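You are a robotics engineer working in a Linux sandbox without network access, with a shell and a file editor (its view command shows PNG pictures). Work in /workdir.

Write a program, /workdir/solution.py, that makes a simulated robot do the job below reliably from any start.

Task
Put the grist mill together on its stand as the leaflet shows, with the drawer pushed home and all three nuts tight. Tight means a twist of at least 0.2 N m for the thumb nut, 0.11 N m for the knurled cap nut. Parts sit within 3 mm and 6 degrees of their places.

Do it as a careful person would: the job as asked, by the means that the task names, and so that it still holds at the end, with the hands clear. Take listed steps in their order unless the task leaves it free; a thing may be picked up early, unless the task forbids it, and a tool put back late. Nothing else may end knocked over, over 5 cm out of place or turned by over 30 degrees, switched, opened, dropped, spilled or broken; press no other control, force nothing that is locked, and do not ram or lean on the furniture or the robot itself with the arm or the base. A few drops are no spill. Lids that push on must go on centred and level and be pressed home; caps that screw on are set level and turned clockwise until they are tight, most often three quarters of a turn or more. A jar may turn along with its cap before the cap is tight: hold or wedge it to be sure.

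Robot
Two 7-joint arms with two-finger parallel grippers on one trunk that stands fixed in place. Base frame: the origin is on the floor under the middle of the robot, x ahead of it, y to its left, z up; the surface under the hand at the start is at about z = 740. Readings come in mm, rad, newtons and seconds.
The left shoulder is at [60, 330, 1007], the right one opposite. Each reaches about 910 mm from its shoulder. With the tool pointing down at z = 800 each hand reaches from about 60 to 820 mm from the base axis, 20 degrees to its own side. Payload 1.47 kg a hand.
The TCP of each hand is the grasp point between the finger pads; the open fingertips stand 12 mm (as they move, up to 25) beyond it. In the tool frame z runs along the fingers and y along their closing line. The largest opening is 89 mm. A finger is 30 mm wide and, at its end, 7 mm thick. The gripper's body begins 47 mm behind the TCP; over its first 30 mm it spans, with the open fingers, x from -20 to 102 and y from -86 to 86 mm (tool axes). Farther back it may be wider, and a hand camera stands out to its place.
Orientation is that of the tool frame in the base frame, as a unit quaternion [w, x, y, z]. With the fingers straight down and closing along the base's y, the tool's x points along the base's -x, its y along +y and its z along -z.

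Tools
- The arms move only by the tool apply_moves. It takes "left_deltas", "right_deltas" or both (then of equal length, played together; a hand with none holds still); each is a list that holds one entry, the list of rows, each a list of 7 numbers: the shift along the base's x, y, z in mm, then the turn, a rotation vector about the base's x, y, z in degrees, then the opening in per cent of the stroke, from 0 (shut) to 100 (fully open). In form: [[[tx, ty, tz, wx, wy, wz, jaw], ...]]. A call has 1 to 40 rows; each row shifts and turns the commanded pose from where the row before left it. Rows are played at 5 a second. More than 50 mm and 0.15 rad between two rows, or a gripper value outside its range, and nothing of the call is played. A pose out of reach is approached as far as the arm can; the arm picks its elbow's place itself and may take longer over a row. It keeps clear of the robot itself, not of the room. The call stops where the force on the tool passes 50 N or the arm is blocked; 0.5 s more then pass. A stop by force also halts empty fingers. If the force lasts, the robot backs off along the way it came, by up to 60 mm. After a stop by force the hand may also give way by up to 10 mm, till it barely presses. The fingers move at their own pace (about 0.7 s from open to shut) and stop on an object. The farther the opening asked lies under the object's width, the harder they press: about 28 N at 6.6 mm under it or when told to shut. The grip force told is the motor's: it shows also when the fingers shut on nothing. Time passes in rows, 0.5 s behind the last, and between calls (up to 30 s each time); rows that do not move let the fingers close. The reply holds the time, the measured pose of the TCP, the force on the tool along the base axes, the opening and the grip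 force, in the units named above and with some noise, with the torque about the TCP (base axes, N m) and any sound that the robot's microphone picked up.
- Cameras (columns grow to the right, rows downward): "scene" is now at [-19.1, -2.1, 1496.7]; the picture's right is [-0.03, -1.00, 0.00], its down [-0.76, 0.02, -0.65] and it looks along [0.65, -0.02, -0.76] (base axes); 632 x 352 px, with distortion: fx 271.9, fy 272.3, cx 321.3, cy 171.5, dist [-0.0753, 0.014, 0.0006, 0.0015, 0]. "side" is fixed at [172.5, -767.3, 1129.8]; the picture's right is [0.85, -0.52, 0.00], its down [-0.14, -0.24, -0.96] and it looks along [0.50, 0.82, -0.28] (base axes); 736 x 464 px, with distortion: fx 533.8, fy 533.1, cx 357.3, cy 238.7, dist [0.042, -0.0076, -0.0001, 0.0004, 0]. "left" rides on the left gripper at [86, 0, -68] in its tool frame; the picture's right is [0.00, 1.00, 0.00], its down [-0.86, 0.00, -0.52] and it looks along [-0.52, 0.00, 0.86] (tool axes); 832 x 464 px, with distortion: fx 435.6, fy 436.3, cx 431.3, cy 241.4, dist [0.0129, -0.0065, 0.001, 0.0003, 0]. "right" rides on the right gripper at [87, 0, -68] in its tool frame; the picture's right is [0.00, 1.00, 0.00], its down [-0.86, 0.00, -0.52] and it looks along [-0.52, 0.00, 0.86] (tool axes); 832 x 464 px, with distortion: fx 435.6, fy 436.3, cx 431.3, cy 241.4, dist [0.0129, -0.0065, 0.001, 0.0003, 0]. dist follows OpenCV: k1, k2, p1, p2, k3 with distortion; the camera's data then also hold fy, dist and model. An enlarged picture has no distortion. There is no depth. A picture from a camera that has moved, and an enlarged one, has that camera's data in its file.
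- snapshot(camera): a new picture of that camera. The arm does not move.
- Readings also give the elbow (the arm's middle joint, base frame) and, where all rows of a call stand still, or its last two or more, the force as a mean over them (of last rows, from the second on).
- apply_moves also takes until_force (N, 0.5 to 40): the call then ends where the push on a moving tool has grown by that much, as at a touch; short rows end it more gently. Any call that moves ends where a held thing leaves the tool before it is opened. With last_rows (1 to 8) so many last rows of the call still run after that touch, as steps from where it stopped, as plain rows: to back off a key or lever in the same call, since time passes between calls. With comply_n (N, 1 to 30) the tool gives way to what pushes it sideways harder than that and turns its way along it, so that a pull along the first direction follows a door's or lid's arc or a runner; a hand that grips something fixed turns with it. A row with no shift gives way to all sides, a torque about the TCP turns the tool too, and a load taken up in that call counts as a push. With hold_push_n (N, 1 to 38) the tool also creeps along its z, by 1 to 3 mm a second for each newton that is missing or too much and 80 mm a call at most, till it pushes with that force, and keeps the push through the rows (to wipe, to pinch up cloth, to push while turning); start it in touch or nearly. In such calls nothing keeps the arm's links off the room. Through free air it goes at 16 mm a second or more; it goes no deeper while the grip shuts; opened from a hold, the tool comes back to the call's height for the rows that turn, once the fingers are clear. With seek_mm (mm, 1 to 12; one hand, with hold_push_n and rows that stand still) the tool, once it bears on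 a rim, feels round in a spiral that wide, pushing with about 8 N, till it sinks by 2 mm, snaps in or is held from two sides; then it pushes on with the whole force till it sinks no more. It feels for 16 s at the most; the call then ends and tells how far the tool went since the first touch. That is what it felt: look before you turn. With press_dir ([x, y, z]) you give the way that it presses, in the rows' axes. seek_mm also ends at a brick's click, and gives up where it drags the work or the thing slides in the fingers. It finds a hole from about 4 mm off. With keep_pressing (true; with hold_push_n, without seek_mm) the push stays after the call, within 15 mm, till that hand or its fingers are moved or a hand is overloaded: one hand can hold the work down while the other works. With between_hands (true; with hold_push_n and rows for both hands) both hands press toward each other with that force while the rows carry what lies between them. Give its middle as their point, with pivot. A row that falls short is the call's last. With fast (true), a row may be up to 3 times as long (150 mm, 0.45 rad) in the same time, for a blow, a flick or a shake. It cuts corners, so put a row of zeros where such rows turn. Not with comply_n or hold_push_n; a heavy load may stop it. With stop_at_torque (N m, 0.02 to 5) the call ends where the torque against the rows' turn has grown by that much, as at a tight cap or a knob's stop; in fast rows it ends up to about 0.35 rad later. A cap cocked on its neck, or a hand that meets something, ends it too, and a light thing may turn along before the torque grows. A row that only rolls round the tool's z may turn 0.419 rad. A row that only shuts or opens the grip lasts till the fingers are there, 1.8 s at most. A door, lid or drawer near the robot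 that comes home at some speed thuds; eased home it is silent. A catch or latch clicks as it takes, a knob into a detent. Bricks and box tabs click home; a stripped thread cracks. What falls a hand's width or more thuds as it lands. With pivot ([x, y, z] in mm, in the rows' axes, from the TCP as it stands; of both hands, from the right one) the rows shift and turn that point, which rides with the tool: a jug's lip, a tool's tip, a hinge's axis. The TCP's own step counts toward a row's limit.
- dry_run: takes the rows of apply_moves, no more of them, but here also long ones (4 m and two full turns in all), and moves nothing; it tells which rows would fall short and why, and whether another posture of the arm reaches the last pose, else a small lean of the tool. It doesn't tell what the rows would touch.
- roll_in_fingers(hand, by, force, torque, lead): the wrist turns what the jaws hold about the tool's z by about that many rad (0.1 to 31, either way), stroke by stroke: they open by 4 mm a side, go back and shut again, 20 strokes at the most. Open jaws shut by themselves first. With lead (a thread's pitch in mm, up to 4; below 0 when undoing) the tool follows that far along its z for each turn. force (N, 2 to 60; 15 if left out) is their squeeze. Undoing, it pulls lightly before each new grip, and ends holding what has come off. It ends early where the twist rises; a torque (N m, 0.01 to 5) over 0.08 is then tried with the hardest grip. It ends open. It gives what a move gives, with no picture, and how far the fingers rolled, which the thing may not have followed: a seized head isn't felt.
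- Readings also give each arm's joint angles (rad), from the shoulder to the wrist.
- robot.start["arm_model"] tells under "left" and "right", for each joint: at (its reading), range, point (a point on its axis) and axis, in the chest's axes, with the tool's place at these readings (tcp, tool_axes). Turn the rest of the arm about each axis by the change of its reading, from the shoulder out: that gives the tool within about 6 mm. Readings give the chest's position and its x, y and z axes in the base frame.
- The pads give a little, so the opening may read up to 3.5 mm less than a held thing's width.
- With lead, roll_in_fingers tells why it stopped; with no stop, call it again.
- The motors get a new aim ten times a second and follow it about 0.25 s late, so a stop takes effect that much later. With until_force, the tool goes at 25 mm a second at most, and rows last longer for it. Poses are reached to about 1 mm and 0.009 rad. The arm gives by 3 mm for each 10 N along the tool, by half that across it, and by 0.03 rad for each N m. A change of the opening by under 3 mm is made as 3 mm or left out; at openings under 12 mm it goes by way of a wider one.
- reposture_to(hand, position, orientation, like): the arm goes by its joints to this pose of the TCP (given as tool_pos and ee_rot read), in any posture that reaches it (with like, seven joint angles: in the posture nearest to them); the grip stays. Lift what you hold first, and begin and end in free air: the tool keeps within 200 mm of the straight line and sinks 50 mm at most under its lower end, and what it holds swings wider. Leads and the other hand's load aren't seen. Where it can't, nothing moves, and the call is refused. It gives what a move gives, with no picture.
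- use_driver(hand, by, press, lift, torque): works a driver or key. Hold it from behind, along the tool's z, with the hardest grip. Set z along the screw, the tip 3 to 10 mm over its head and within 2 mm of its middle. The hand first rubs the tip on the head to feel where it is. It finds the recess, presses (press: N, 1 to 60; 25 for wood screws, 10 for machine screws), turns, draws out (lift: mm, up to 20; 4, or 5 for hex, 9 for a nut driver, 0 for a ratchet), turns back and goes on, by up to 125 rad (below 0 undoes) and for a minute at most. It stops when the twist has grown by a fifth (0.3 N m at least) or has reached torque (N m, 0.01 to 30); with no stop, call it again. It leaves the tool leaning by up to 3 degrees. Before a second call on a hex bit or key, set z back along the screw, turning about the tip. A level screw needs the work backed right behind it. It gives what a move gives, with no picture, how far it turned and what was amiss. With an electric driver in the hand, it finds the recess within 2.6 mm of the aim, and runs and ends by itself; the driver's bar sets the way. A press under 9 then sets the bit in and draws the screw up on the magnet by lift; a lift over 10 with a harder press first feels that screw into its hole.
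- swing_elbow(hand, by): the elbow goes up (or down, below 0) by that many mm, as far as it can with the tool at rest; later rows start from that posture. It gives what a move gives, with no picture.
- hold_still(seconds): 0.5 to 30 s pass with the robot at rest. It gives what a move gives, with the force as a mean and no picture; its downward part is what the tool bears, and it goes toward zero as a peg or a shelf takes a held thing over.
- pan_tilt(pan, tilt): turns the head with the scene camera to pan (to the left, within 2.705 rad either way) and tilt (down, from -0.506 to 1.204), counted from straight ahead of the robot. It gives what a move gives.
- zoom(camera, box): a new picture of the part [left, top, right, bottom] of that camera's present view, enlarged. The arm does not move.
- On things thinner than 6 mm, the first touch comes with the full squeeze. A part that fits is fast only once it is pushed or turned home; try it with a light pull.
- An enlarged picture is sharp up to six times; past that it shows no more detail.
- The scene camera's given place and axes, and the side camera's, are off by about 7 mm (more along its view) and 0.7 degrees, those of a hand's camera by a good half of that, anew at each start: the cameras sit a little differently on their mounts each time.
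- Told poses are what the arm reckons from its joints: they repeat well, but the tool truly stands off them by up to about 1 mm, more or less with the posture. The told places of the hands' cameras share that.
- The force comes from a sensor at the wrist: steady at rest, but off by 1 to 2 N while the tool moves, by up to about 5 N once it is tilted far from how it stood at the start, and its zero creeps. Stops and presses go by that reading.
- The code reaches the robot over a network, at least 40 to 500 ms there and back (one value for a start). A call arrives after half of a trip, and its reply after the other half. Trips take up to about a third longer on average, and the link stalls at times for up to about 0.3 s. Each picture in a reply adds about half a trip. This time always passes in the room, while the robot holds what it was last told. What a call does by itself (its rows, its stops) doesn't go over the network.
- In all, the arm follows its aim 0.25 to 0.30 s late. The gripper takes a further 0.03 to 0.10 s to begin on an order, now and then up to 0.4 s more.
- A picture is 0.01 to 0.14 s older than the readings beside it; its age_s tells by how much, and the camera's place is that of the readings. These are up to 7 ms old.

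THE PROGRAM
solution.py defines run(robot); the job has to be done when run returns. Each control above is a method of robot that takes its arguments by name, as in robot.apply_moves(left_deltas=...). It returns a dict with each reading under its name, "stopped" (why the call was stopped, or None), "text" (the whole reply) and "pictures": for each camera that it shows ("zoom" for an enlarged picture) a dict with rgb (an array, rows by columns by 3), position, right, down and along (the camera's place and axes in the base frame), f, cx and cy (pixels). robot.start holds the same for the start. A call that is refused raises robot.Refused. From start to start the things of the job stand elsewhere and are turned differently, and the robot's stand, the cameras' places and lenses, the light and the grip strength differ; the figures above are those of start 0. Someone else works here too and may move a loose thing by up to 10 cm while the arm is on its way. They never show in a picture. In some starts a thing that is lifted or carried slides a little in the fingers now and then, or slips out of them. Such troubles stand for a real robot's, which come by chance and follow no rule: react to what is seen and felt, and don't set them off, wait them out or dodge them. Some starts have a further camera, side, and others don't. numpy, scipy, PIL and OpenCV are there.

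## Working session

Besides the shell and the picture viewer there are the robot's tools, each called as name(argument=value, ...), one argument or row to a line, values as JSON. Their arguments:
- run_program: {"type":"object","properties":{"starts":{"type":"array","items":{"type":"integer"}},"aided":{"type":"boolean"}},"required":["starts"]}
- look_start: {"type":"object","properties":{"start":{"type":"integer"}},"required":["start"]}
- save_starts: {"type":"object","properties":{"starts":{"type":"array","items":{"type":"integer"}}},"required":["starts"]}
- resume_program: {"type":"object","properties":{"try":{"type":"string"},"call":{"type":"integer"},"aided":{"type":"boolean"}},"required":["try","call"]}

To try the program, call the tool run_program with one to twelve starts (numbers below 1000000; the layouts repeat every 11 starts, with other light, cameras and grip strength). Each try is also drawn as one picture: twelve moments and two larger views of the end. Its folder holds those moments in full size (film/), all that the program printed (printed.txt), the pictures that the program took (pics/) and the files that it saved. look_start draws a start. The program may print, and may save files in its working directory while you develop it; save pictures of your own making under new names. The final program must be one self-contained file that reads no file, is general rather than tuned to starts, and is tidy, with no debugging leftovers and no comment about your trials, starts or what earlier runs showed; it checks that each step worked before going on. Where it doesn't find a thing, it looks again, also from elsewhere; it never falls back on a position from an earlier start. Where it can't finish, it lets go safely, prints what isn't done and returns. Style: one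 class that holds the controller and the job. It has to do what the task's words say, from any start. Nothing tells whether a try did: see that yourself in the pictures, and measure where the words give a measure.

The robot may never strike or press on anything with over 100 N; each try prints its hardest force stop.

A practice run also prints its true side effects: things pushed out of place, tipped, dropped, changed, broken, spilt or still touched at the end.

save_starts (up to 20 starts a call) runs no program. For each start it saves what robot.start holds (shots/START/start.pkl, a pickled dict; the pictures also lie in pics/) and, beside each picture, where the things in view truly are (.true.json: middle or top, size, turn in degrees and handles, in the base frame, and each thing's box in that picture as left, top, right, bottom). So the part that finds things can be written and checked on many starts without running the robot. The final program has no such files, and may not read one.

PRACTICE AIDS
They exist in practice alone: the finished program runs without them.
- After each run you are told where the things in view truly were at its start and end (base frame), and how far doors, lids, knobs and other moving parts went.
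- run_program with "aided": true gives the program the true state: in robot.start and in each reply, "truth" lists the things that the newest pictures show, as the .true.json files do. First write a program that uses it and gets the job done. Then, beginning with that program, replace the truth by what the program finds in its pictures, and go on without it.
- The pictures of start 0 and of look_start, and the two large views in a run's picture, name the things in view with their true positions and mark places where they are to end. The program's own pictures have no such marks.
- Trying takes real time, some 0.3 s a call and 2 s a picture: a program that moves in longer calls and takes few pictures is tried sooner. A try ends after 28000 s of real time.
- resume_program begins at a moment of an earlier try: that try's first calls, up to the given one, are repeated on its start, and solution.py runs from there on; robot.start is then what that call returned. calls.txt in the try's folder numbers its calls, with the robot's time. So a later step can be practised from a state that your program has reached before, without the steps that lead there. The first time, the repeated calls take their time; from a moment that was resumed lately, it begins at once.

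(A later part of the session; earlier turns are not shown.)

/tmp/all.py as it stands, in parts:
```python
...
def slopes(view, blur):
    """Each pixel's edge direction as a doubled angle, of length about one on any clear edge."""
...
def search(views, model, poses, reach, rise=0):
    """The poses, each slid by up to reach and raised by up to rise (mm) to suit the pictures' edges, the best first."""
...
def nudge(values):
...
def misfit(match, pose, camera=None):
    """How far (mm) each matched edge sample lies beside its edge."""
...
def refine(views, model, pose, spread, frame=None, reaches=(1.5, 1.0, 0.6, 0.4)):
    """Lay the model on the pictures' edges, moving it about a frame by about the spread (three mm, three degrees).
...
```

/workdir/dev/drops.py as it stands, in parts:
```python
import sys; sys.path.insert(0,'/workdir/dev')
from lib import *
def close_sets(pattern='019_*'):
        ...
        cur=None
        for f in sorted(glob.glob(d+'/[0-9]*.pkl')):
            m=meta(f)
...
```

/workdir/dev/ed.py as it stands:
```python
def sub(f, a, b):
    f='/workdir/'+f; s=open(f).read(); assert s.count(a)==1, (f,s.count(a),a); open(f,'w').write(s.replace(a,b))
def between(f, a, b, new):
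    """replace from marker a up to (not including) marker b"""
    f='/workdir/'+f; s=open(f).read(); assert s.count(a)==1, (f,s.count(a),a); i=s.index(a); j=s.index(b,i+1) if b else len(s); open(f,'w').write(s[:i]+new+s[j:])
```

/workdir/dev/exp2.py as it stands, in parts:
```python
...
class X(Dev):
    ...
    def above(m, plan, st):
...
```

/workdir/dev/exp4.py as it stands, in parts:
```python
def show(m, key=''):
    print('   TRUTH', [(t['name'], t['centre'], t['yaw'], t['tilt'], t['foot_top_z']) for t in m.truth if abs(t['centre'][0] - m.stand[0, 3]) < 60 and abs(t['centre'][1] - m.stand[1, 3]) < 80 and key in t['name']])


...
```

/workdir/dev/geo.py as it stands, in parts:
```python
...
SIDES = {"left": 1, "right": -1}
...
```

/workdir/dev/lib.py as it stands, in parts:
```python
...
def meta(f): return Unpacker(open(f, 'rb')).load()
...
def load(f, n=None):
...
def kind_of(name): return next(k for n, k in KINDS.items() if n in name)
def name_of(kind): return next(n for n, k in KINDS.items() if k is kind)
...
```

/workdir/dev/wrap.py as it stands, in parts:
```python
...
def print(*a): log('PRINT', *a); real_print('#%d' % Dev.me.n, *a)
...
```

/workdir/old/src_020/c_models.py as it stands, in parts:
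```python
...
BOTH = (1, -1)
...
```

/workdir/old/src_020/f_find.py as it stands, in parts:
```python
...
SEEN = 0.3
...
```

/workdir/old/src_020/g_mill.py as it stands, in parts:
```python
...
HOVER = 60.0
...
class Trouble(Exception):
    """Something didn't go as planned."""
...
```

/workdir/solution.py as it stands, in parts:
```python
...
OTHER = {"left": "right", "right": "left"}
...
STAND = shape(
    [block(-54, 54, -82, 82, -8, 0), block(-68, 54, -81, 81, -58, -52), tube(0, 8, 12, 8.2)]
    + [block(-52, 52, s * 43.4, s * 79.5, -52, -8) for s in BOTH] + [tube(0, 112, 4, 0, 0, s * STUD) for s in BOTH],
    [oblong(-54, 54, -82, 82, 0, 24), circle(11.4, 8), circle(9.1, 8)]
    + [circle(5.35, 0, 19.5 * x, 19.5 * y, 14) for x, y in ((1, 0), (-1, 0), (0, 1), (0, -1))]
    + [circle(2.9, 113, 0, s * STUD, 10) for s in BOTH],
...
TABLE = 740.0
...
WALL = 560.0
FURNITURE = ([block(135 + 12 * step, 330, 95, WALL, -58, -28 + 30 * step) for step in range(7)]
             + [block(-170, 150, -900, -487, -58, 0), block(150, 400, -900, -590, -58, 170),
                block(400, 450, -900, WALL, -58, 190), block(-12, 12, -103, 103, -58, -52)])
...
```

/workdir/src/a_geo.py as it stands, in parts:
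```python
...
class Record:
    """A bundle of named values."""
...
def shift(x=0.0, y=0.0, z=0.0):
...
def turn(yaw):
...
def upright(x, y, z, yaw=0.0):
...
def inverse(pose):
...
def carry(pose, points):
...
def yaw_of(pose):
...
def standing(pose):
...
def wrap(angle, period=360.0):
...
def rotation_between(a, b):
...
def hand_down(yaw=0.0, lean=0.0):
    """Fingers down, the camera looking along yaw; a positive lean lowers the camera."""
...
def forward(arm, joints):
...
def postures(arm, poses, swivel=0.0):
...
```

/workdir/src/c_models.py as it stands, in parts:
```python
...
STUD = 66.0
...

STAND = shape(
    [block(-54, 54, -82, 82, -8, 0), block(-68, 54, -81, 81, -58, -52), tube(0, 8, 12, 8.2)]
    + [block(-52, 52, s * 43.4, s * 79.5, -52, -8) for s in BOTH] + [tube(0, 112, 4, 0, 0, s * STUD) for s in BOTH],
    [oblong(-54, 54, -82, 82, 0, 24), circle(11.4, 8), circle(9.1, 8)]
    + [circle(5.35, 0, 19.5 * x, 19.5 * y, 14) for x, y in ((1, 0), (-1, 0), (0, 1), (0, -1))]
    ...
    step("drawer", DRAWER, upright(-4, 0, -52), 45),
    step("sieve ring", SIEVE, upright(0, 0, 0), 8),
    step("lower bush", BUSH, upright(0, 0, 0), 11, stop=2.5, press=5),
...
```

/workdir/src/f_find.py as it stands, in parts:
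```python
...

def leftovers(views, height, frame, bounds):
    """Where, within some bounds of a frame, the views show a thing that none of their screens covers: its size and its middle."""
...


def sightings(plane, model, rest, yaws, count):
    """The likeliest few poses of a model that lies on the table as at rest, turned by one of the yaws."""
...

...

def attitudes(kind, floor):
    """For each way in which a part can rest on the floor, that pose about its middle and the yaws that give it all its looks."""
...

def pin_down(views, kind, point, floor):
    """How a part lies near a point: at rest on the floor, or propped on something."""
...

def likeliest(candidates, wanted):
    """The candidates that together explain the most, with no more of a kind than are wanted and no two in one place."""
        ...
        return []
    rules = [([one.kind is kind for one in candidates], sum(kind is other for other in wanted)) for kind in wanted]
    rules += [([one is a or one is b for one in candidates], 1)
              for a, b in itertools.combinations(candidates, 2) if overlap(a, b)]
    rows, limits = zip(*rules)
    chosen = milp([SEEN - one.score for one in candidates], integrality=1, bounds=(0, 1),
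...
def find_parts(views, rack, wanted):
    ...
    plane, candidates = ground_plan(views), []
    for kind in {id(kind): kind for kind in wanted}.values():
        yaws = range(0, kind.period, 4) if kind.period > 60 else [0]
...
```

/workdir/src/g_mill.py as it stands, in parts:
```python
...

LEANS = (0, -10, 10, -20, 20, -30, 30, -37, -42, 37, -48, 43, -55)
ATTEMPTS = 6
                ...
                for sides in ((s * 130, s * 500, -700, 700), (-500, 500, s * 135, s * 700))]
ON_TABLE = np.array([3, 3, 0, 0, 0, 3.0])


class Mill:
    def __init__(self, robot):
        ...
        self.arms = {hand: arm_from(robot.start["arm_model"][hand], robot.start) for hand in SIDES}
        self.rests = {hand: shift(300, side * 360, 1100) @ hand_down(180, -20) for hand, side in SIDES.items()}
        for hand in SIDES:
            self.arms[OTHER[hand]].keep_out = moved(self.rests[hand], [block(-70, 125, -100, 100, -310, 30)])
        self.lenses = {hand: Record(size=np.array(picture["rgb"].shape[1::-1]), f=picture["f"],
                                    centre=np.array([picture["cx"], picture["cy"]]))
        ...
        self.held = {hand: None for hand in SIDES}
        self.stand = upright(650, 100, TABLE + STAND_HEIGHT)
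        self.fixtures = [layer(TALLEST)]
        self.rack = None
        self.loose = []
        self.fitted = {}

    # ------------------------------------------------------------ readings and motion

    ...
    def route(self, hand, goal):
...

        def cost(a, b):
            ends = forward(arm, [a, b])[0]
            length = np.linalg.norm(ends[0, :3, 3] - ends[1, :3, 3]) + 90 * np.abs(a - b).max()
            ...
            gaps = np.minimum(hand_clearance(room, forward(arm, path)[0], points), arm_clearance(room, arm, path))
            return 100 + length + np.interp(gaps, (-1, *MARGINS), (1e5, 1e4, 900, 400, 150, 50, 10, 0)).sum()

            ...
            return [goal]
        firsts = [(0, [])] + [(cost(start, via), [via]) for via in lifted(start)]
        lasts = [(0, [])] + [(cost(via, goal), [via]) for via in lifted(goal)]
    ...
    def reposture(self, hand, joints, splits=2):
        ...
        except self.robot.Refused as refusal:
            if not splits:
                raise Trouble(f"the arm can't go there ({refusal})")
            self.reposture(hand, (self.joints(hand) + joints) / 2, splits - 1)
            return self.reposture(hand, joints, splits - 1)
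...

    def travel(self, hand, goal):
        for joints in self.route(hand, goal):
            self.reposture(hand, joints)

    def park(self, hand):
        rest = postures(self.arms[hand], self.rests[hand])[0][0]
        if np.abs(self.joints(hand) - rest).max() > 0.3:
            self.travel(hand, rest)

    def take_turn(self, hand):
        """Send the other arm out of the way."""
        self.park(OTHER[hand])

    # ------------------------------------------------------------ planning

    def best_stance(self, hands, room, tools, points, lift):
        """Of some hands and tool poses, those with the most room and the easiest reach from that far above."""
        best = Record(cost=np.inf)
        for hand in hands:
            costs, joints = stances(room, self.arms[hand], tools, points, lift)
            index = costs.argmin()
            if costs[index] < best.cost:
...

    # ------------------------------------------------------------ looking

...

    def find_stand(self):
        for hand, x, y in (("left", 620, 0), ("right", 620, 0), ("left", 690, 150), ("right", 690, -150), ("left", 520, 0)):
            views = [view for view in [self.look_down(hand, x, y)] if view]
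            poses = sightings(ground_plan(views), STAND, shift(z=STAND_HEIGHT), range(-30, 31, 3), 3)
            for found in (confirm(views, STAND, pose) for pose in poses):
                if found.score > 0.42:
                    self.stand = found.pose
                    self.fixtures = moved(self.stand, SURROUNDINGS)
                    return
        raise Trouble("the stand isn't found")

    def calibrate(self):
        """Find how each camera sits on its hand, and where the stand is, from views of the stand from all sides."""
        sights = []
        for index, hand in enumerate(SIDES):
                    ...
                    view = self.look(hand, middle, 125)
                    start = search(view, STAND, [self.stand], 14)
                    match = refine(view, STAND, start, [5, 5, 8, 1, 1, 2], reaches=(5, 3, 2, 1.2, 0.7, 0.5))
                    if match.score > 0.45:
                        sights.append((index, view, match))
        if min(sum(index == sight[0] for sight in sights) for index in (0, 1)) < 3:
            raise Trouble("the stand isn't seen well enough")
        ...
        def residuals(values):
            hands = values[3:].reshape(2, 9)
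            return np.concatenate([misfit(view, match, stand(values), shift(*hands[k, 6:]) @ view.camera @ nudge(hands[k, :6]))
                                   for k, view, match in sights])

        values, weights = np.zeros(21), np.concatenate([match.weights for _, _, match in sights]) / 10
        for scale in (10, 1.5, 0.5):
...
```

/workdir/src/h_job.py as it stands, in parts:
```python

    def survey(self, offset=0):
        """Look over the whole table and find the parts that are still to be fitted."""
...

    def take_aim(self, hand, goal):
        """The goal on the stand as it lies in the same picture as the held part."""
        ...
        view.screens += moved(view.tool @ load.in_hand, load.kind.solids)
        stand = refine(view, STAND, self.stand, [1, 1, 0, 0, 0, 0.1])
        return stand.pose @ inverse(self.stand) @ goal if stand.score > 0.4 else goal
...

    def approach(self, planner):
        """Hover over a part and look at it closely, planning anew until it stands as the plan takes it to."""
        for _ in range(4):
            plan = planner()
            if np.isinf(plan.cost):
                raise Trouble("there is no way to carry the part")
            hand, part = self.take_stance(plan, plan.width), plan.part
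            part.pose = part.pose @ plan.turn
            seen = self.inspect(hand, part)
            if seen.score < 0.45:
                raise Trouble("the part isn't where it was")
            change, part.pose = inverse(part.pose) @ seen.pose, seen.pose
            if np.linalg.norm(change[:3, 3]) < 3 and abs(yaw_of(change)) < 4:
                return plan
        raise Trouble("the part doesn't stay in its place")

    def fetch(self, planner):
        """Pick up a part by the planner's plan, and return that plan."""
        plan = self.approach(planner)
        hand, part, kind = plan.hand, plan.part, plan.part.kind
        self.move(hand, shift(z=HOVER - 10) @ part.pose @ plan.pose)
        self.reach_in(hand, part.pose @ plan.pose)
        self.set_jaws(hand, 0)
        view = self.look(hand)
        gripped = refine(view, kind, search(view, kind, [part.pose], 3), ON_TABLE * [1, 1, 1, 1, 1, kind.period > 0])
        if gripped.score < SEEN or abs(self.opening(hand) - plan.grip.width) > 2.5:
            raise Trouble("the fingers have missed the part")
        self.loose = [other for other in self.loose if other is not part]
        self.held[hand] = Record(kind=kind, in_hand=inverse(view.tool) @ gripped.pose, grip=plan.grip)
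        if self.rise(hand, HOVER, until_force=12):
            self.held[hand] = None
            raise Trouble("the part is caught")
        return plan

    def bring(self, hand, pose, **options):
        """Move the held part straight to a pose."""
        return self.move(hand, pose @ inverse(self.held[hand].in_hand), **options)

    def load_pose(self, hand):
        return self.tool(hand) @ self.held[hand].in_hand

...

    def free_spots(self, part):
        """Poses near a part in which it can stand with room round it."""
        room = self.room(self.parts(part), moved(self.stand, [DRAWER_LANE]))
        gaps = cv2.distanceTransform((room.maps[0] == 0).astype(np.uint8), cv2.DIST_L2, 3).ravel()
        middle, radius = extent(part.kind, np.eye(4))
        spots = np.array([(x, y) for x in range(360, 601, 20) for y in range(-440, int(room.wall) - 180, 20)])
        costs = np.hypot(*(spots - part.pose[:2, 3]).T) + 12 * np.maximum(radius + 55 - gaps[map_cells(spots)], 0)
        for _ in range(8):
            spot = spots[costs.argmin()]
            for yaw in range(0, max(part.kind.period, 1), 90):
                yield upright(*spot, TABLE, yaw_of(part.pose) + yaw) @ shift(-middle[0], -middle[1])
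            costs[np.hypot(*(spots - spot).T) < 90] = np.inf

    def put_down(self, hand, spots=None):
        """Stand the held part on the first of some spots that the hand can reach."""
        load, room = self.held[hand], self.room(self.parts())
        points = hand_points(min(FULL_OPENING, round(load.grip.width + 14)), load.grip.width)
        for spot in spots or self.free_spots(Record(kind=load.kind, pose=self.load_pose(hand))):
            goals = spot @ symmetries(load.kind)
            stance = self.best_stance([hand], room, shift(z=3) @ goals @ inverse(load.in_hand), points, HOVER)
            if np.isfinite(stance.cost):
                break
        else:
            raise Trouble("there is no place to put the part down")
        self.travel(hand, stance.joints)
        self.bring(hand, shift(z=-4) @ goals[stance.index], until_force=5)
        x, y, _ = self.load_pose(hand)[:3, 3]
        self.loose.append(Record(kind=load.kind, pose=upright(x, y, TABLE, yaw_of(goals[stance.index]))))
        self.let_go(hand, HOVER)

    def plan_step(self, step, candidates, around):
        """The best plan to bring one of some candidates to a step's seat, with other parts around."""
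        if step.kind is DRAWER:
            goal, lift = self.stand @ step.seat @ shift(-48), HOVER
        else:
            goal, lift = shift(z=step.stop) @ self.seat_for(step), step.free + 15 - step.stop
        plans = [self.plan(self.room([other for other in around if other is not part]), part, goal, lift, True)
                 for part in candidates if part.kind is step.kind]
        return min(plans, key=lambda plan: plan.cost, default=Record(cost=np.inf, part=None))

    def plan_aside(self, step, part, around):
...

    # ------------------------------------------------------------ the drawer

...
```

```bash
cd /workdir; export OMP_NUM_THREADS=1 OPENBLAS_NUM_THREADS=1; python3 - <<'E'
import sys; sys.path.insert(0,'dev')
from ed import *
between('src/f_find.py','def leftovers(','def sightings(','''def leftovers(views, frame, bounds, radius, count):
    """Places on a level patch where the views show a thing of about that radius that none of their screens covers."""
    layers = []
    for view in views:
        mask = uncovered(view)
        edges = cv2.GaussianBlur(np.linalg.norm(slopes(view, 0.7), axis=2) * mask, (0, 0), 3)
        layers.append(np.dstack([np.sqrt(edges) * mask, mask]))
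    cells = np.insert(PLAN_CORNER + CELL * np.indices(PLAN_SIZE).transpose(1, 2, 0), 2, frame[2, 3], 2)
    inside = distance(moved(frame, [block(*bounds, -1, 1)]), cells) < 0
    busy = np.maximum(overlaid(views, layers, frame[2, 3] + 8 - TABLE)[..., 0] - 0.35, 0) * inside
    busy = cv2.GaussianBlur(cv2.morphologyEx(busy, cv2.MORPH_OPEN, np.ones((4, 4))), (0, 0), 0.6 * radius / CELL)
    places = []
    while len(places) < count and busy.max() > 0.002:
        places.append(cells[np.unravel_index(busy.argmax(), PLAN_SIZE)])
        busy[np.linalg.norm(cells - places[-1], axis=2) < radius + 12] = 0
    return places


''')
between('src/f_find.py','def pin_down(','def likeliest(','''def pin_down(views, kind, point):
    """How a part lies near a point: at rest on the level of that point, or propped on something."""
    (middle, radius), floor, fits = extent(kind, np.eye(4)), point[2], []
    for rest, yaws in attitudes(kind, floor):
        poses = [upright(*point[:2], 0, yaw) @ rest for yaw in yaws]
        for pose in search(views, kind, poses, 12 + radius / 3)[:3]:
            fit = refine(views, kind, pose, [3, 3, 0.3, 0.1, 0.1, 5], shift(*carry(pose, middle)), (3, 2, 1.5, 1, 0.7))
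            fit.pose, fit.evidence = lying(kind, fit.pose, floor), 1.2 * fit.evidence
            fits.append(fit)
        for pose in search(views, kind, poses, 12 + radius / 3, 42)[:3]:
            fit = jiggle(views, kind, pose)
            if carry(fit.pose, kind.hull)[:, 2].min() > floor - 3:
                fits.append(fit)
    for fit in fits:
        fit.evidence *= 1 - 0.5 * np.mean([wrong_tint(view, kind, fit.pose) for view in views])
        fit.pose = max(fit.pose @ symmetries(kind), key=lambda pose: round(pose[2, 2], 6))
    return max(fits, key=lambda fit: fit.evidence)


def depth_into(a, b):
    """How deep two parts lie in one another; below zero where they are apart."""
    return -min(distance(solids_of([p]), carry(q.pose, q.kind.hull)).min() for p, q in ((a, b), (b, a)))


def overlap(a, b):
    (middle, radius), (other, more) = extent(a.kind, a.pose), extent(b.kind, b.pose)
    return np.linalg.norm(middle - other) < radius + more and (depth_into(a, b) > 1 or np.hypot(*(middle - other)[:2]) < 12)


''')
sub('src/f_find.py','''    rules = [([one.kind is kind for one in candidates], sum(kind is other for other in wanted)) for kind in wanted]
    rules += [([one is a or one is b for one in candidates], 1)
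              for a, b in itertools.combinations(candidates, 2) if overlap(a, b)]
''','''    rules = [([one.kind is kind for one in candidates], wanted.count(kind)) for kind in wanted]
    rules += [([one in pair for one in candidates], 1) for pair in itertools.combinations(candidates, 2) if overlap(*pair)]
''')
sub('src/f_find.py','''for kind in {id(kind): kind for kind in wanted}.values():''','''for kind in dict.fromkeys(wanted):''')
sub('src/f_find.py','''def attitudes(kind, floor):''','''def still_there(views, part):
    found = confirm(views, part.kind, part.pose)
    return found.score > 0.4 and np.linalg.norm((found.pose - part.pose)[:3, 3]) < 3


def attitudes(kind, floor):''')
E
cat > dev/t_sus.py <<'E'
import sys; sys.path.insert(0,'/workdir/dev')
from drops import *
for d in sorted(glob.glob('/workdir/runs/019_*'))[int(sys.argv[1])::2]:
    fs=[f for f in sorted(glob.glob(d+'/[0-9]*.pkl')) if meta(f)['tag']=='last']
    if len(fs)<6: continue
    vs=[load(f) for f in fs]; m=meta(fs[-1]); truth={}
    for f in fs:
        for t in meta(f)['truth']: truth[(t['name'],tuple(np.round(np.array(t['centre'])/6)))]=t
    known=[p for p in m['loose'] if hasattr(p,'score')]
    for v in vs: v.base=v.screens+moved(m['stand'],FURNITURE)+solids_of([m['rack']]); v.screens=v.base+moved(m['stand'],STAND.solids)
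    known=[p for p in known if still_there(vs,p)]
    lost=[t for t in truth.values() if not any(np.linalg.norm(extent(p.kind,p.pose)[0]-t['centre'])<12 for p in known)]
    out=[]
    for t in lost:
        try: kind=kind_of(t['name'].replace('knurled cap nut','cap').replace('sieve ring','sieve'))
        except StopIteration: continue
        r=extent(kind,np.eye(4))[1]
        others=[tube(TABLE,o['foot_top_z'][1],max(o['size'])/2+2,0,*o['centre'][:2]) for o in lost if o is not t and np.hypot(*(np.array(o['centre'])-t['centre'])[:2])>max(o['size'])/2+r]
        top=t['foot_top_z'][0]>790
        for v in vs: v.screens=v.base+solids_of(known)+others+moved(m['stand'],STAND.solids[-2:]+[tube(0,2,26)] if top else STAND.solids)
        P=leftovers(vs,m['stand'],(-50,50,-78,78),r,6) if top else leftovers(vs,m['stand']@shift(z=-58),(-405,395,-600,WALL-10),r,6)
        e=[np.hypot(*(p-t['centre'])[:2]) for p in P]
        k=next((i for i,x in enumerate(e) if x<12+r/3),None)
        out.append('%s%s %s'%(name_of(kind),'^'*top,'#%d e%.0f/%d'%(k,e[k],len(P)) if k is not None else 'MISS(%s %s)'%(np.round(e[:3]),t['centre'])))
    print(d[14:],', '.join(out),flush=True)
E
(python3 dev/t_sus.py 0 & python3 dev/t_sus.py 1; wait)
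```

```text
019_start36 drawer #0 e19/6, bush #0 e4/6, spindle^ #0 e11/6, cone #5 e12/6, worm^ #0 e7/6, ring #0 e2/6, crank #0 e16/6, nut #0 e5/6, cap #0 e4/6
019_start35 drawer #0 e6/6, sieve #0 e9/6, bush #0 e5/6, spindle #0 e21/6, cone #0 e4/6, worm #0 e5/6, housing #0 e12/6, ring #0 e2/6, sleeve #0 e5/6, bar #0 e23/6, nut #0 e9/6
019_start38 drawer #0 e5/6, bush #0 e4/6, bush #0 e14/6, cone #0 e5/6, worm^ #0 e5/6, ring #0 e12/6, crank #0 e17/6, nut #0 e4/6
019_start37 drawer MISS([ 47.  59. 241.] [468.0, -90.0, 768.0]), sieve #0 e17/6, bush #0 e3/6, spindle #0 e13/6, cone #1 e7/6, housing #0 e6/6, ring #2 e6/6, crank #0 e22/6, nut #1 e5/6
019_start40 drawer #0 e5/6, sieve MISS([298. 275. 235.] [682.0, 210.0, 781.0]), spindle MISS([ 44.  65. 111.] [496.0, -304.0, 748.0]), worm #0 e8/6, sleeve #0 e11/6, sleeve #0 e4/6, bar MISS([ 41.  77. 132.] [394.0, -274.0, 744.0]), nut #0 e2/6
019_start43 sieve #0 e3/6, cone #0 e6/6, ring #0 e4/6, crank #0 e12/6
019_start42 drawer #0 e12/6, sieve #0 e6/6, bush #0 e5/6, spindle #0 e27/6, cone #0 e2/6, worm #0 e9/6, housing MISS([556. 386. 476.] [156.0, -80.0, 758.0]), ring #1 e3/6, hopper #1 e27/6, bar #0 e19/6, crank #1 e14/6, nut #5 e5/6
019_start44 bush #0 e4/6, spindle #0 e13/6, cone #0 e8/6, worm #0 e10/6, housing #0 e21/6, sleeve #0 e13/6, sleeve #0 e5/6, bar #0 e29/6
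```

```bash
cd /workdir; export OMP_NUM_THREADS=1 OPENBLAS_NUM_THREADS=1; python3 - <<'E'
import sys; sys.path.insert(0,'dev')
from ed import *
G='src/g_mill.py'
sub(G,'LEANS = (0, -10, 10, -20, 20, -30, 30, -37, -42, 37, -48, 43, -55)','LEANS = (0, -10, 10, -20, 20, -30, 30, -37, -42, 35, -48, 39, -55, 43, -60, -64)')
between(G,'        self.rests = {hand: shift(300','        self.lenses =','''        self.rest_at({hand: self.joints(hand) for hand in SIDES})
''')
sub(G,'''        self.stand = upright(650, 100, TABLE + STAND_HEIGHT)
''','''        # Till the stand shows where the side wall is, the wall is taken to be right beside the left elbow.
        self.stand = upright(650, robot.start["left_elbow"][1] + 135 - WALL, TABLE + STAND_HEIGHT)
''')
sub(G,'''        self.fitted = {}
''','''        self.fitted = {}
        self.ready = {}
''')
sub(G,'''        def cost(a, b):
''','''        def cost(a, b, leaving=False):
''')
sub(G,'''            return 100 + length + np.interp(gaps''','''            if leaving:
                gaps[np.logical_and.accumulate(gaps < 2)] = 2
            return 100 + length + np.interp(gaps''')
sub(G,'[(cost(start, via), [via]) for via in lifted(start)]','[(cost(start, via, True), [via]) for via in lifted(start)]')
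sub(G,'''            if not splits:
                raise Trouble(f"the arm can't go there ({refusal})")
''','''            if not splits:
                raise Trouble(f"the arm can't go there ({refusal})") from refusal
''')
between(G,'    def travel(self','    def take_turn(','''    def travel(self, hand, goal):
        arm = self.arms[hand]
        try:
            for joints in self.route(hand, goal):
                self.reposture(hand, joints)
        except Trouble as trouble:
            if isinstance(trouble.__cause__, self.robot.Refused):
                arm.keep_out += moved(shift(*forward(arm, goal)[1][0, 5]), [block(-1, 1, -1, 1, -1, 1)])
            raise

    def rest_at(self, rests):
        """Set the postures in which the arms wait; each arm keeps clear of the other's, and of the trunk."""
        self.rests = rests
        for hand, other in OTHER.items():
            self.arms[hand].keep_out = TRUNK + arm_solids(self.arms[other], rests[other])

    def park(self, hand):
        if np.abs(self.joints(hand) - self.rests[hand]).max() > 0.3:
            self.travel(hand, self.rests[hand])

''')
between(G,'    def best_stance(','    # ------------------------------------------------------------ looking','''    def best_stance(self, hands, room, tools, points, lift, extra=0):
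        """Of some hands and tool poses, those with the most room and the easiest reach from that far above."""
        best = Record(cost=np.inf)
        for hand in hands:
            costs, joints = stances(room, self.arms[hand], tools, points, lift)
            index = (costs + extra).argmin()
            if costs[index] < best.cost:
                best = Record(cost=costs[index], hand=hand, index=index, tool=tools[index], joints=joints[index])
        return best

    def plan(self, room, part, offered, goals_for, lift):
        """The best hand and grip to carry a part to one of the goals that a hold allows, which it enters from that far above."""
        kind, turns, best = part.kind, symmetries(part.kind), Record(cost=np.inf, part=part)
        hover, entry = lift_for(room, part), 0 if standing(part.pose) else 20
        for lean, width in itertools.product(LEANS, dict.fromkeys(grip.width for grip in offered)):
            base = abs(lean) / 12 + (lean > 0)
            holds = [(grip, grip_pose(grip, lean)) for grip in offered if grip.width == width and base < best.cost]
            holds = [(grip, hold) for grip, hold in holds if can_pinch(kind, grip, hold, entry)]
            points = hand_points(opening_for(width), width)
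            swept = np.vstack([points, points - [0, 0, entry, 0]]) if entry else points
            for hand in SIDES if holds else ():
                pick_costs, picks = stances(room, self.arms[hand], np.array([part.pose @ turns @ hold for _, hold in holds]), swept, hover)
                costs = base + pick_costs.min(1) + [2 * (not grip.fits) for grip, _ in holds]
                ways = [(costs[k] + extra, k, goal) for k in np.flatnonzero(costs < best.cost)
                        for extra, goal in goals_for(holds[k][1], points) if costs[k] + extra < best.cost]
                if not ways:
                    continue
                put_costs, puts = stances(room, self.arms[hand], np.array([goal @ holds[k][1] for _, k, goal in ways]), points, lift)
                totals = put_costs + [way[0] for way in ways]
                if totals.min() < best.cost:
                    _, k, goal = ways[totals.argmin()]
                    (grip, hold), pick = holds[k], pick_costs[k].argmin()
                    best = Record(cost=totals.min(), hand=hand, part=part, grip=grip, hold=hold, lean=lean, hover=hover, entry=entry,
                                  joints=picks[k, pick], turn=turns[pick], put=puts[totals.argmin()], goal=goal)
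        return best

''')
between(G,'    def find_stand(self):','    def calibrate(self):','''    def find_stand(self):
        for hand, x, y in (("right", 630, -130), ("right", 560, -220), ("right", 720, -180), ("left", 630, 130), ("left", 700, 60)):
            views = [view for view in [self.look_down(hand, x, y)] if view]
            poses = sightings(ground_plan(views), STAND, shift(z=STAND_HEIGHT), range(-30, 31, 3), 3) if views else []
            for found in (confirm(views, STAND, pose) for pose in poses):
                if found.score > 0.42:
                    self.stand = found.pose
                    self.fixtures = moved(self.stand, SURROUNDINGS)
                    self.rest_at({hand: postures(self.arms[hand], shift(300, side * 360, 1100) @ hand_down(180, -20))[0][0]
                                  for hand, side in SIDES.items()})
                    return
        raise Trouble("the stand isn't found")

''')
sub(G,'''                    start = search(view, STAND, [self.stand], 14)
                    match = refine(view, STAND, start, [5, 5, 8, 1, 1, 2], reaches=(5, 3, 2, 1.2, 0.7, 0.5))
                    if match.score > 0.45:
                        sights.append((index, view, match))
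''','''                    start = search([view], STAND, [self.stand], 14)[0]
                    found = refine([view], STAND, start, [5, 5, 8, 1, 1, 2], reaches=(5, 3, 2, 1.2, 0.7, 0.5))
                    if found.score > 0.45:
                        sights.append((index, found.matches[0]))
''')
sub(G,'''misfit(view, match, stand(values), shift(*hands[k, 6:]) @ view.camera @ nudge(hands[k, :6]))
                                   for k, view, match in sights])''','''misfit(match, stand(values), shift(*hands[k, 6:]) @ match.view.camera @ nudge(hands[k, :6]))
                                   for k, match in sights])''')
sub(G,'for _, _, match in sights]) / 10','for _, match in sights]) / 10')
sub(G,'ON_TABLE = np.array([3, 3, 0, 0, 0, 3.0])\n','')

H='src/h_job.py'
between(H,'    def survey(self','    def take_aim(','''    def pending(self):
        return [step for step in LEAFLET if step.name not in self.fitted]

    def missing(self):
        """The kinds of the parts that aren't fitted and whose places aren't known."""
        kinds = [step.kind for step in self.pending()]
        for part in self.loose:
            kinds.remove(part.kind)
        return kinds

    def examine(self, point):
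        """Look closely for the missing parts near a point on which they might lie."""
        radius = max(extent(kind, np.eye(4))[1] for kind in self.missing())
        views = self.look_round(point + [0, 0, 15], 1.3 * radius + 30)
        for view in views:
            view.screens += self.solids(self.parts())
        while views and self.missing():
            found = max((pin_down(views, kind, point) for kind in dict.fromkeys(self.missing())), key=lambda fit: fit.evidence)
            if found.score < 0.55 or any(depth_into(found, part) > 3 for part in self.parts()):
                return
            self.loose.append(Record(kind=found.kind, pose=found.pose))
            for view in views:
                view.screens += solids_of([found])

    def hunt(self, views):
        """Examine what the views show besides the known things, and the next seat, till no part is missing."""
        radius, count = min(extent(kind, np.eye(4))[1] for kind in self.missing()), 5 + len(self.missing())
        for view in views:
            view.screens += solids_of(self.parts()) + self.fixtures + moved(self.stand, STAND_POSTS)
        on_stand = leftovers(views, self.stand, (-50, 50, -78, 78), radius, 2)
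        for view in views:
            view.screens += moved(self.stand, STAND.solids)
        on_table = leftovers(views, shift(z=-STAND_HEIGHT) @ self.stand, (-405, 395, -600, WALL - 10), radius, count)
        for point in on_table[:1] + [(self.stand @ self.pending()[0].seat)[:3, 3]] + on_stand[:1] + on_table[1:] + on_stand[1:]:
            if self.missing():
                self.examine(point)

    def survey(self, offset=0):
        """Look over the whole table, and find the parts that are still to be fitted."""
        views = []
        for hand, side in SIDES.items():
            self.set_jaws(hand, FULL_OPENING)
            views += [self.look_down(hand, x + offset, self.stand[1, 3] + side * y) for x, y in SURVEY]
        views = [view for view in views if view]
        for view in views:
            view.screens += moved(self.stand, FURNITURE)
        masked = [Record(**{**vars(view), "screens": view.screens + moved(self.stand, STAND.solids) + solids_of(self.fitted.values())})
                  for view in views]
        if self.rack:
            self.loose = [part for part in self.loose if still_there(masked, part)]
        else:
            self.rack = find_rack(masked)
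            self.fixtures = solids_of([self.rack])
            self.loose = find_parts(masked, self.rack, self.missing())
        self.ready = {}
        if self.missing():
            self.hunt(views)

    def inspect(self, hand, part, reach=7):
        """Fit a part that should lie at about its pose, in an enlarged picture."""
        middle, radius = extent(part.kind, part.pose)
        view, period = self.look(hand, middle, radius + reach + 3), part.kind.period if standing(part.pose) else 360
        view.screens += self.solids(self.parts(part))
        return locate(view, part, reach, (0, -4, 4) if period == 360 else wrap(np.arange(0, period, 6), period) if period else (0,))

    def check_load(self, hand, view):
        """Find how the held part sits in the fingers now."""
        load = self.held[hand]
        pose, frame = view.tool @ load.in_hand, view.tool.copy()
        frame[:3, 3] = (pose @ load.grip.frame)[:3, 3]
        still = refine([view], load.kind, pose, [0.15, 0.3, 0.15, 0.3, 0.3, 0.5], frame)
        slid = refine([view], load.kind, pose, [3, 0.3, 3, 0.3, 5, 0.5], frame, (4, 2.5, 1.5, 1, 0.6, 0.4))
        found = slid if slid.score > still.score + 0.1 else still
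        if found.score < SEEN:
            raise Trouble("the part has shifted in the fingers")
        load.in_hand = clamped(inverse(view.tool) @ found.pose, load.grip)

''')
sub(H,'stand = refine(view, STAND, self.stand,','stand = refine([view], STAND, self.stand,')
between(H,'    def approach(self','    def bring(','''    def approach(self, planner):
        """Hover over a part and look at it closely, planning anew until it lies as the plan takes it to."""
        for _ in range(4):
            plan = planner()
            if np.isinf(plan.cost):
                raise Trouble("there is no way to carry the part")
            hand, part = self.take_stance(plan, opening_for(plan.grip.width)), plan.part
            part.pose = part.pose @ plan.turn
            seen = self.inspect(hand, part)
            if seen.score < 0.45:
                self.loose.remove(part)
                raise Trouble("the part isn't where it was")
            change, part.pose = inverse(part.pose) @ seen.pose, seen.pose
            if np.linalg.norm(change[:3, 3]) < 3 and np.linalg.norm(rotation_between(np.eye(4), change)) < 4:
                return plan
        raise Trouble("the part doesn't stay in its place")

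    def fetch(self, planner):
        """Pick up a part by the planner's plan, and return that plan."""
        plan = self.approach(planner)
        hand, part, grip = plan.hand, plan.part, plan.grip
        entry = part.pose @ plan.hold @ shift(z=-plan.entry)
        self.move(hand, shift(z=plan.hover - 10) @ entry)
        self.reach_in(hand, entry)
        if plan.entry:
            self.reach_in(hand, part.pose @ plan.hold)
        self.set_jaws(hand, 0)
        self.loose.remove(part)
        if not max(1.5, grip.width - 4) < self.opening(hand) < grip.width + 2.5:
            raise Trouble("the fingers have missed the part")
        view = self.look(hand)
        gripped = locate(view, part, 3, (0,))
        in_hand = inverse(view.tool) @ gripped.pose if gripped.score > SEEN else inverse(plan.hold)
        self.held[hand] = Record(kind=part.kind, in_hand=clamped(in_hand, grip), grip=grip)
        if self.rise(hand, plan.hover, until_force=12):
            self.held[hand] = None
            raise Trouble("the part is caught")
        return plan

''')
between(H,'    def free_spots(self','    # ------------------------------------------------------------ the drawer','''    def free_spots(self, part):
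        """Places near a part where it can stand with room round it, each with a cost."""
        room = self.room(self.parts(part), moved(self.stand, [DRAWER_LANE]))
        gaps = cv2.distanceTransform((room.maps[0] == 0).astype(np.uint8), cv2.DIST_L2, 3).ravel()
        middle, radius = extent(part.kind, np.eye(4))
        spots = np.array([(x, y) for x in range(360, 601, 20) for y in range(-440, int(room.wall) - 180, 20)])
        costs = np.hypot(*(spots - part.pose[:2, 3]).T) + 12 * np.maximum(radius + 55 - gaps[map_cells(spots)], 0)
        for _ in range(8):
            spot, cost = spots[costs.argmin()], costs.min() / 100
            for yaw in range(0, part.kind.period if part.kind.period > 60 else 1, 90):
                yield Record(kind=part.kind, pose=upright(*spot, TABLE, yaw_of(part.pose) + yaw) @ shift(*-middle[:2]), cost=cost)
            costs[np.hypot(*(spots - spot).T) < 90] = np.inf

    def put_down(self, hand, spots=()):
        """Set the held part down at one of some spots, or else at any free one, as nearly upright as the hand can."""
        load, room = self.held[hand], self.room(self.parts())
        points = hand_points(opening_for(load.grip.width), load.grip.width)
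        with contextlib.suppress(Trouble):
            self.check_load(hand, self.look(hand))
        hold, anywhere = inverse(load.in_hand), list(self.free_spots(Record(kind=load.kind, pose=self.load_pose(hand))))
        spots = [*spots, *(Record(pose=spot.pose, cost=spot.cost + 15 * bool(spots)) for spot in anywhere)]
        costs, goals = map(np.array, zip(*placings(load.kind, hold, points, spots) or [(np.inf, np.eye(4))]))
        stance = self.best_stance([hand], room, goals @ hold, points, HOVER, costs)
        if np.isinf(stance.cost):
            raise Trouble("there is no place to put the part down")
        goal = goals[stance.index]
        self.travel(hand, stance.joints)
        self.bring(hand, shift(z=-3) @ goal, until_force=5)
        self.let_go(hand, HOVER)
        if standing(goal):
            self.loose.append(Record(kind=load.kind, pose=lying(load.kind, goal, TABLE)))
        else:
            self.examine(np.r_[extent(load.kind, goal)[0][:2], TABLE])

    def plan_step(self, step, candidates, around):
        """The best plan to bring one of some candidates to a step's seat, with other parts around."""
        if step.kind is DRAWER:
            goal, lift = self.stand @ step.seat @ shift(-48), HOVER
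        else:
            goal, lift = shift(z=step.stop) @ self.seat_for(step), step.free + 15 - step.stop
        goals = [(0, goal @ one) for one in symmetries(step.kind) if one[2, 2] > 0]
        plans = [self.plan(self.room([other for other in around if other is not part]), part,
                           [grip for grip in grips_offered(part) if grip.fits and (standing(part.pose) or part.kind in LANKY)],
                           lambda *_: goals, lift) for part in candidates if part.kind is step.kind]
        return min(plans, key=lambda plan: plan.cost, default=Record(cost=np.inf, part=None))

    def plan_move(self, part, spots):
        """The best plan to set a part down at one of some spots."""
        return self.plan(self.room(self.parts(part)), part, grips_offered(part),
                         lambda hold, points: placings(part.kind, hold, points, spots), HOVER)

    def move_aside(self, part, spots):
        """Carry a part to the best of some spots; returns whether there was a way to."""
        spots, planner = list(spots), functools.lru_cache(maxsize=1)(lambda _: self.plan_move(part, spots))
        if not spots or np.isinf(planner(part.pose.tobytes()).cost):
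            return False
        self.put_down(self.fetch(lambda: planner(part.pose.tobytes())).hand, spots)
        return True

    def in_lane(self, part):
        """Whether a part lies where the drawer has yet to pass."""
        return ("drawer" not in self.fitted and part.kind is not DRAWER
                and distance(moved(self.stand, [DRAWER_LANE]), carry(part.pose, part.kind.hull)).min() < 0)

    def make_way(self):
        """Move a part that lies badly, blocks the drawer, or will be hard to reach once the mill has grown; returns whether it did."""
        built, waiting = list(self.fitted.values()), list(self.loose)
        for step in self.pending():
            part = self.ready.get(step)
            if part not in waiting:
                around = built + [part for part in waiting if not self.in_lane(part)]
                plan = self.plan_step(step, waiting, around)
                part, around = plan.part, [other for other in around if other is not plan.part]
                cost = np.inf if part and self.in_lane(part) else plan.cost
                if cost < EASY:
                    self.ready[step] = part
                elif part and self.move_aside(part, itertools.islice(
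                        (spot for spot in self.free_spots(part) if self.plan_step(step, [spot], around).cost < cost - 4), 6)):
                    return True
                elif part and np.isinf(cost) and step is self.pending()[0]:
                    neighbours = [other for other in self.loose if other is not part and depth_into(other, part) > -50]
                    if any(self.move_aside(other, self.free_spots(other)) for other in neighbours):
                        return True
            waiting = [other for other in waiting if other is not part]
            built.append(Record(kind=step.kind, pose=self.stand @ step.seat))
        return False

    def fetch_for(self, step):
        for _ in range(10):
            if not self.make_way():
                break
        if not any(part.kind is step.kind for part in self.loose):
            raise Trouble("the part isn't found")
        return self.fetch(lambda: self.plan_step(step, self.loose, self.parts()))

''')
sub('src/f_find.py','''def still_there(views, part):''','''def locate(view, part, reach, yaws):
    """A part's fit to one picture, slid level by up to reach and turned about the vertical by one of the yaws."""
    middle = shift(*(part.pose[:3, 3] if standing(part.pose) else extent(part.kind, part.pose)[0]))
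    start = search([view], part.kind, [middle @ turn(yaw) @ inverse(middle) @ part.pose for yaw in yaws], reach)[0]
    return refine([view], part.kind, start, [3, 3, 0, 0, 0, 3 * (part.kind.period > 0 or not standing(part.pose))], middle)


def still_there(views, part):''')
between('src/c_models.py','STAND = shape(','    [oblong(-54, 54','''STAND_POSTS = [tube(0, 8, 12, 8.2)] + [tube(0, 112, 4, 0, 0, s * STUD) for s in BOTH]
STAND = shape(
    [block(-54, 54, -82, 82, -8, 0), block(-68, 54, -81, 81, -58, -52), *STAND_POSTS]
    + [block(-52, 52, s * 43.4, s * 79.5, -52, -8) for s in BOTH],
''')
E
sed -n '/the drawer$/,$p' src/h_job.py | head -5
```

```text
    # ------------------------------------------------------------ the drawer

    def slide_in(self, step):
        plan = self.fetch_for(step)
        hand, seat = plan.hand, self.stand @ step.seat
```

```bash
cd /workdir; for d in runs/018_* runs/017_*; do awk -v d=${d#runs/} '/^==== /{tag=$3" "$4" "$5" "$6} /seek_mm/{print d, tag, "|", prev; getline x; print "      ", x} /until_f=7/{prev=$0}' $d/log.txt; done | sed -e 's/stopped in row.*TOUCH/TOUCH/; s/(call.*|//; s/apply//; s/until_f=7//; s/the .* tool went since the first touch//' | cut -c1-160 | paste - - | sed 's/  */ /g'
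```

```text
018_start23 the lower bush #295 t583 r[ 0. 0. -21. 0. 0. 0.] -> [628.8 -27.6 840.8] w21.9 F[0.2, 0.0, -0.7] j7 2.18 TOUCH	 TEXT [': [0.3, 0.8, -2.5]']
018_start23 the feed worm #379 t751 l[ 0. 0. -105.8 0. 0. 0. ] -> [621.5 -30.6 906.6] w26.7 F[1.1, -0.4, 0.8] j7 1.93 TOUCH	 TEXT [': [-1.2, 0.7, -1.5]']
018_start23 the feed worm #381 t770 l[ 0. 0. -26.6 0. 0. 0. ] -> [620.2 -30.5 903.6] w26.7 F[0.0, -0.6, 0.2] j7 1.97 TOUCH	 TEXT [': [-1.1, -0.2, -25.9]']
018_start24 the sieve ring #166 t285 l[ 0. 0. -18.5 0. 0. 0. ] -> [628.1 -30.1 827.8] w55.2 F[-0.2, 0.1, -0.5] j7 -1.52 TOUCH	 TEXT [': [-0.9, 1.0, 0.3]']
018_start24 the feed worm #265 t460 r[ 0. 0. -106. 0. 0. 0.] -> [620.6 -28.6 894.2] w26.0 F[-0.2, -0.1, 0.5] j7 1.87 TOUCH	 TEXT [': [-0.8, -0.5, -0.7]']
018_start24 the feed worm #267 t479 r[ 0. 0. -26.7 0. 0. 0. ] -> [620.4 -29.6 893.2] w26.0 F[0.0, -0.1, -0.3] j7 1.91 TOUCH	 TEXT [': [0.2, 1.1, -26.2]']
018_start24 the left sleeve #359 t651 r[ 0. 0. -97.2 0. 0. 0. ] -> [630.3 34.9 999.7] w16.0 F[0.3, 0.0, -0.8] j7 1.14 TOUCH	 TEXT [': [-3.6, 1.5, -59.0]']
018_start25 the sieve ring #235 t374 l[ 0. 0. -19.3 0. 0. 0. ] -> [679. 19.7 828.9] w55.3 F[-0.6, 0.5, -0.6] j7 -1.63 TOUCH	 TEXT [': [0.2, 0.4, -7.2]']
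018_start25 the feed worm #339 t520 l[ 0. 0. -106.1 0. 0. 0. ] -> [671.2 20. 894.4] w25.9 F[-1.2, -0.5, 0.5] j7 1.64 TOUCH	 TEXT [': [0.2, -1.8, -24.5]']
018_start25 the burr housing #362 t570 l[ 0. 0. -148.8 0. 0. 0. ] -> [675.5 20.3 931.3] w67.7 F[-0.8, -0.8, -2.1] j7 1.89 TOUCH	 TEXT [': [-0.5, -0.4, -79.7]']
018_start27 the burr housing #351 t584 l[ 0. 0. -148. 0. 0. 0.] -> [674.4 19.3 930.5] w67.6 F[-0.5, 0.0, -4.1] j7 1.90 TOUCH	 TEXT [': [0.0, 0.3, -79.3]']
018_start27 the burr housing #353 t595 l[ 0. 0. -23.4 0. 0. 0. ] -> [674.8 19.1 832.4] w67.6 F[-0.8, -0.4, -3.3] j7 2.30 TOUCH	 TEXT [': [-0.4, 1.2, -1.9]']
018_start27 the left sleeve #423 t729 r[ 0. 0. -99.1 0. 0. 0. ] -> [675. 82.5 952.8] w15.6 F[-2.5, -0.7, -0.5] j7 -0.25 TOUCH	 TEXT [': [-1.6, -0.3, -32.9]']
018_start28 the feed worm #259 t447 r[ 0. 0. -105.8 0. 0. 0. ] -> [621.3 -29.3 893.8] w26.0 F[-1.1, 0.2, -0.2] j7 1.85 TOUCH	 TEXT [': [-2.1, 2.7, -24.2]']
018_start28 the bridge bar #396 t718 r[ 0. 0. -56. 0. 0. 0.] -> [628.4 -29.8 919.3] w28.0 F[-0.3, -0.2, -1.3] j7 2.06 TOUCH	 TEXT [': [-0.1, 0.3, -4.5]']
018_start29 the feed worm #346 t530 l[ 0. 0. -105.3 0. 0. 0. ] -> [620. -29.1 892.1] w26.9 F[0.2, 0.6, 1.2] j7 2.16 TOUCH	 TEXT [': [1.9, 2.9, -23.6]']
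018_start29 the burr housing #369 t569 l[ 0. 0. -147.7 0. 0. 0. ] -> [624.8 -29.7 929.3] w67.5 F[-0.3, 0.2, -3.1] j7 1.95 TOUCH	 #371 t583 l[ 0. 0. -22.8 0. 0. 0. ] -> [624.5 -30.4 830.1] w67.5 F[-0.3, -0.8, 2.5] j7 2.31 
018_start29 the left sleeve #489 t773 r[ 0. 0. -97. 0. 0. 0.] -> [628.4 35.5 973.2] w15.7 F[-0.2, 0.2, -0.3] j7 1.15 TOUCH	 TEXT [': [-3.1, 1.7, -69.4]']
018_start30 the feed worm #347 t608 l[ 0. 0. -106.3 0. 0. 0. ] -> [620.7 -29.5 894.2] w26.1 F[-0.5, 2.0, 1.2] j7 1.76 TOUCH	 TEXT [': [-1.1, -0.5, -0.9]']
018_start30 the feed worm #349 t626 l[ 0. 0. -26.7 0. 0. 0. ] -> [617.4 -29.4 879.7] w26.7 F[-0.1, 0.6, -0.3] j7 1.81 TOUCH	 TEXT [': [-1.6, -0.2, -1.3]']
018_start30 the burr housing #374 t691 l[ 0. 0. -148.1 0. 0. 0. ] -> [625. -30.6 930.6] w67.6 F[0.1, 1.0, -2.9] j7 1.94 TOUCH	 TEXT [': [0.9, 1.2, -80.2]']
018_start30 the left sleeve #445 t836 r[ 0. 0. -97.2 0. 0. 0. ] -> [ 629.8 35.3 1000.4] w15.9 F[0.7, -0.5, -1.5] j7 1.14 TOUCH	 TEXT [': [-2.8, 1.6, -56.5]']
018_start30 the bridge bar #491 t927 r[ 0. 0. -56.1 0. 0. 0. ] -> [628.6 -29.7 919.7] w28.1 F[0.1, -0.5, -2.0] j7 2.05 TOUCH	 TEXT [': [-0.4, 1.4, -4.8]']
018_start31 the feed worm #288 t443 r[ 0. 0. -105.9 0. 0. 0. ] -> [620.4 69.9 894.3] w26.0 F[-0.3, 0.6, 1.0] j7 1.68 TOUCH	 TEXT [': [-0.9, -5.5, -3.9]']
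018_start31 the feed worm #290 t462 r[ 0. 0. -23.6 0. 0. 0. ] -> [620.6 65.7 889.5] w26.0 F[0.4, 1.3, 0.3] j7 1.77 TOUCH	 TEXT [': [0.3, 2.2, -21.9]']
018_start31 the crank #549 t1244 l[ 0. 0. -29.8 0. 0. 0. ] -> [606.5 49.7 951. ] w14.0 F[-0.4, -0.3, -0.7] j7 1.33 TOUCH	 TEXT [': [-3.7, 1.8, -4.3]']
018_start31 the crank #551 t1259 l[ 0. 0. -5.9 0. 0. 0. ] -> [602.6 50.6 946.1] w14.0 F[0.7, -1.0, 5.2] j7 1.36 	 TEXT [': [4.1, 0.3, -0.2]']
018_start32 the feed worm #290 t469 l[ 0. 0. -106.3 0. 0. 0. ] -> [620.1 -78.6 892.7] w25.9 F[0.5, 0.2, 0.5] j7 2.02 TOUCH	 TEXT [': [2.7, 1.2, -25.5]']
017_start0 the feed worm #293 t612 l[ 0. 0. -106.1 0. 0. 0. ] -> [620.1 -30.4 894.7] w25.9 F[0.3, 1.1, 0.8] j7 1.76 TOUCH	 TEXT [': [-1.9, 0.9, -24.7]']
017_start0 the burr housing #318 t680 r[ 0. 0. -148.5 0. 0. 0. ] -> [626.2 -29.5 930.1] w67.5 F[-0.9, -1.3, -2.3] j7 2.02 TOUCH	 TEXT [': [-1.2, 1.3, -80.3]']
017_start0 the burr housing #320 t692 r[ 0. 0. -22.8 0. 0. 0. ] -> [625. -28.1 834. ] w67.5 F[-0.3, -2.0, -2.2] j7 2.32 TOUCH	 TEXT [': [0.3, -1.0, -3.9]']
017_start0 the ring burr #346 t765 l[ 0. 0. -123.7 0. 0. 0. ] -> [621.3 -30.1 868.8] w57.0 F[0.5, 0.6, -1.3] j7 2.18 TOUCH	 TEXT [': [-0.4, 0.8, -10.2]']
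017_start0 the left sleeve #392 t865 r[ 0. 0. -97.5 0. 0. 0. ] -> [ 630.1 34.6 1000.4] w16.0 F[0.1, -1.0, 0.1] j7 1.15 TOUCH	 TEXT [': [-2.6, 0.9, -52.9]']
017_start0 the crank #555 t1506 l[ 0. 0. -30.1 0. 0. 0. ] -> [605.1 -11.4 949.4] w14.1 F[0.0, 0.2, -0.6] j7 -0.13 TOUCH	 TEXT [': [-4.7, 1.9, -2.3]']
```

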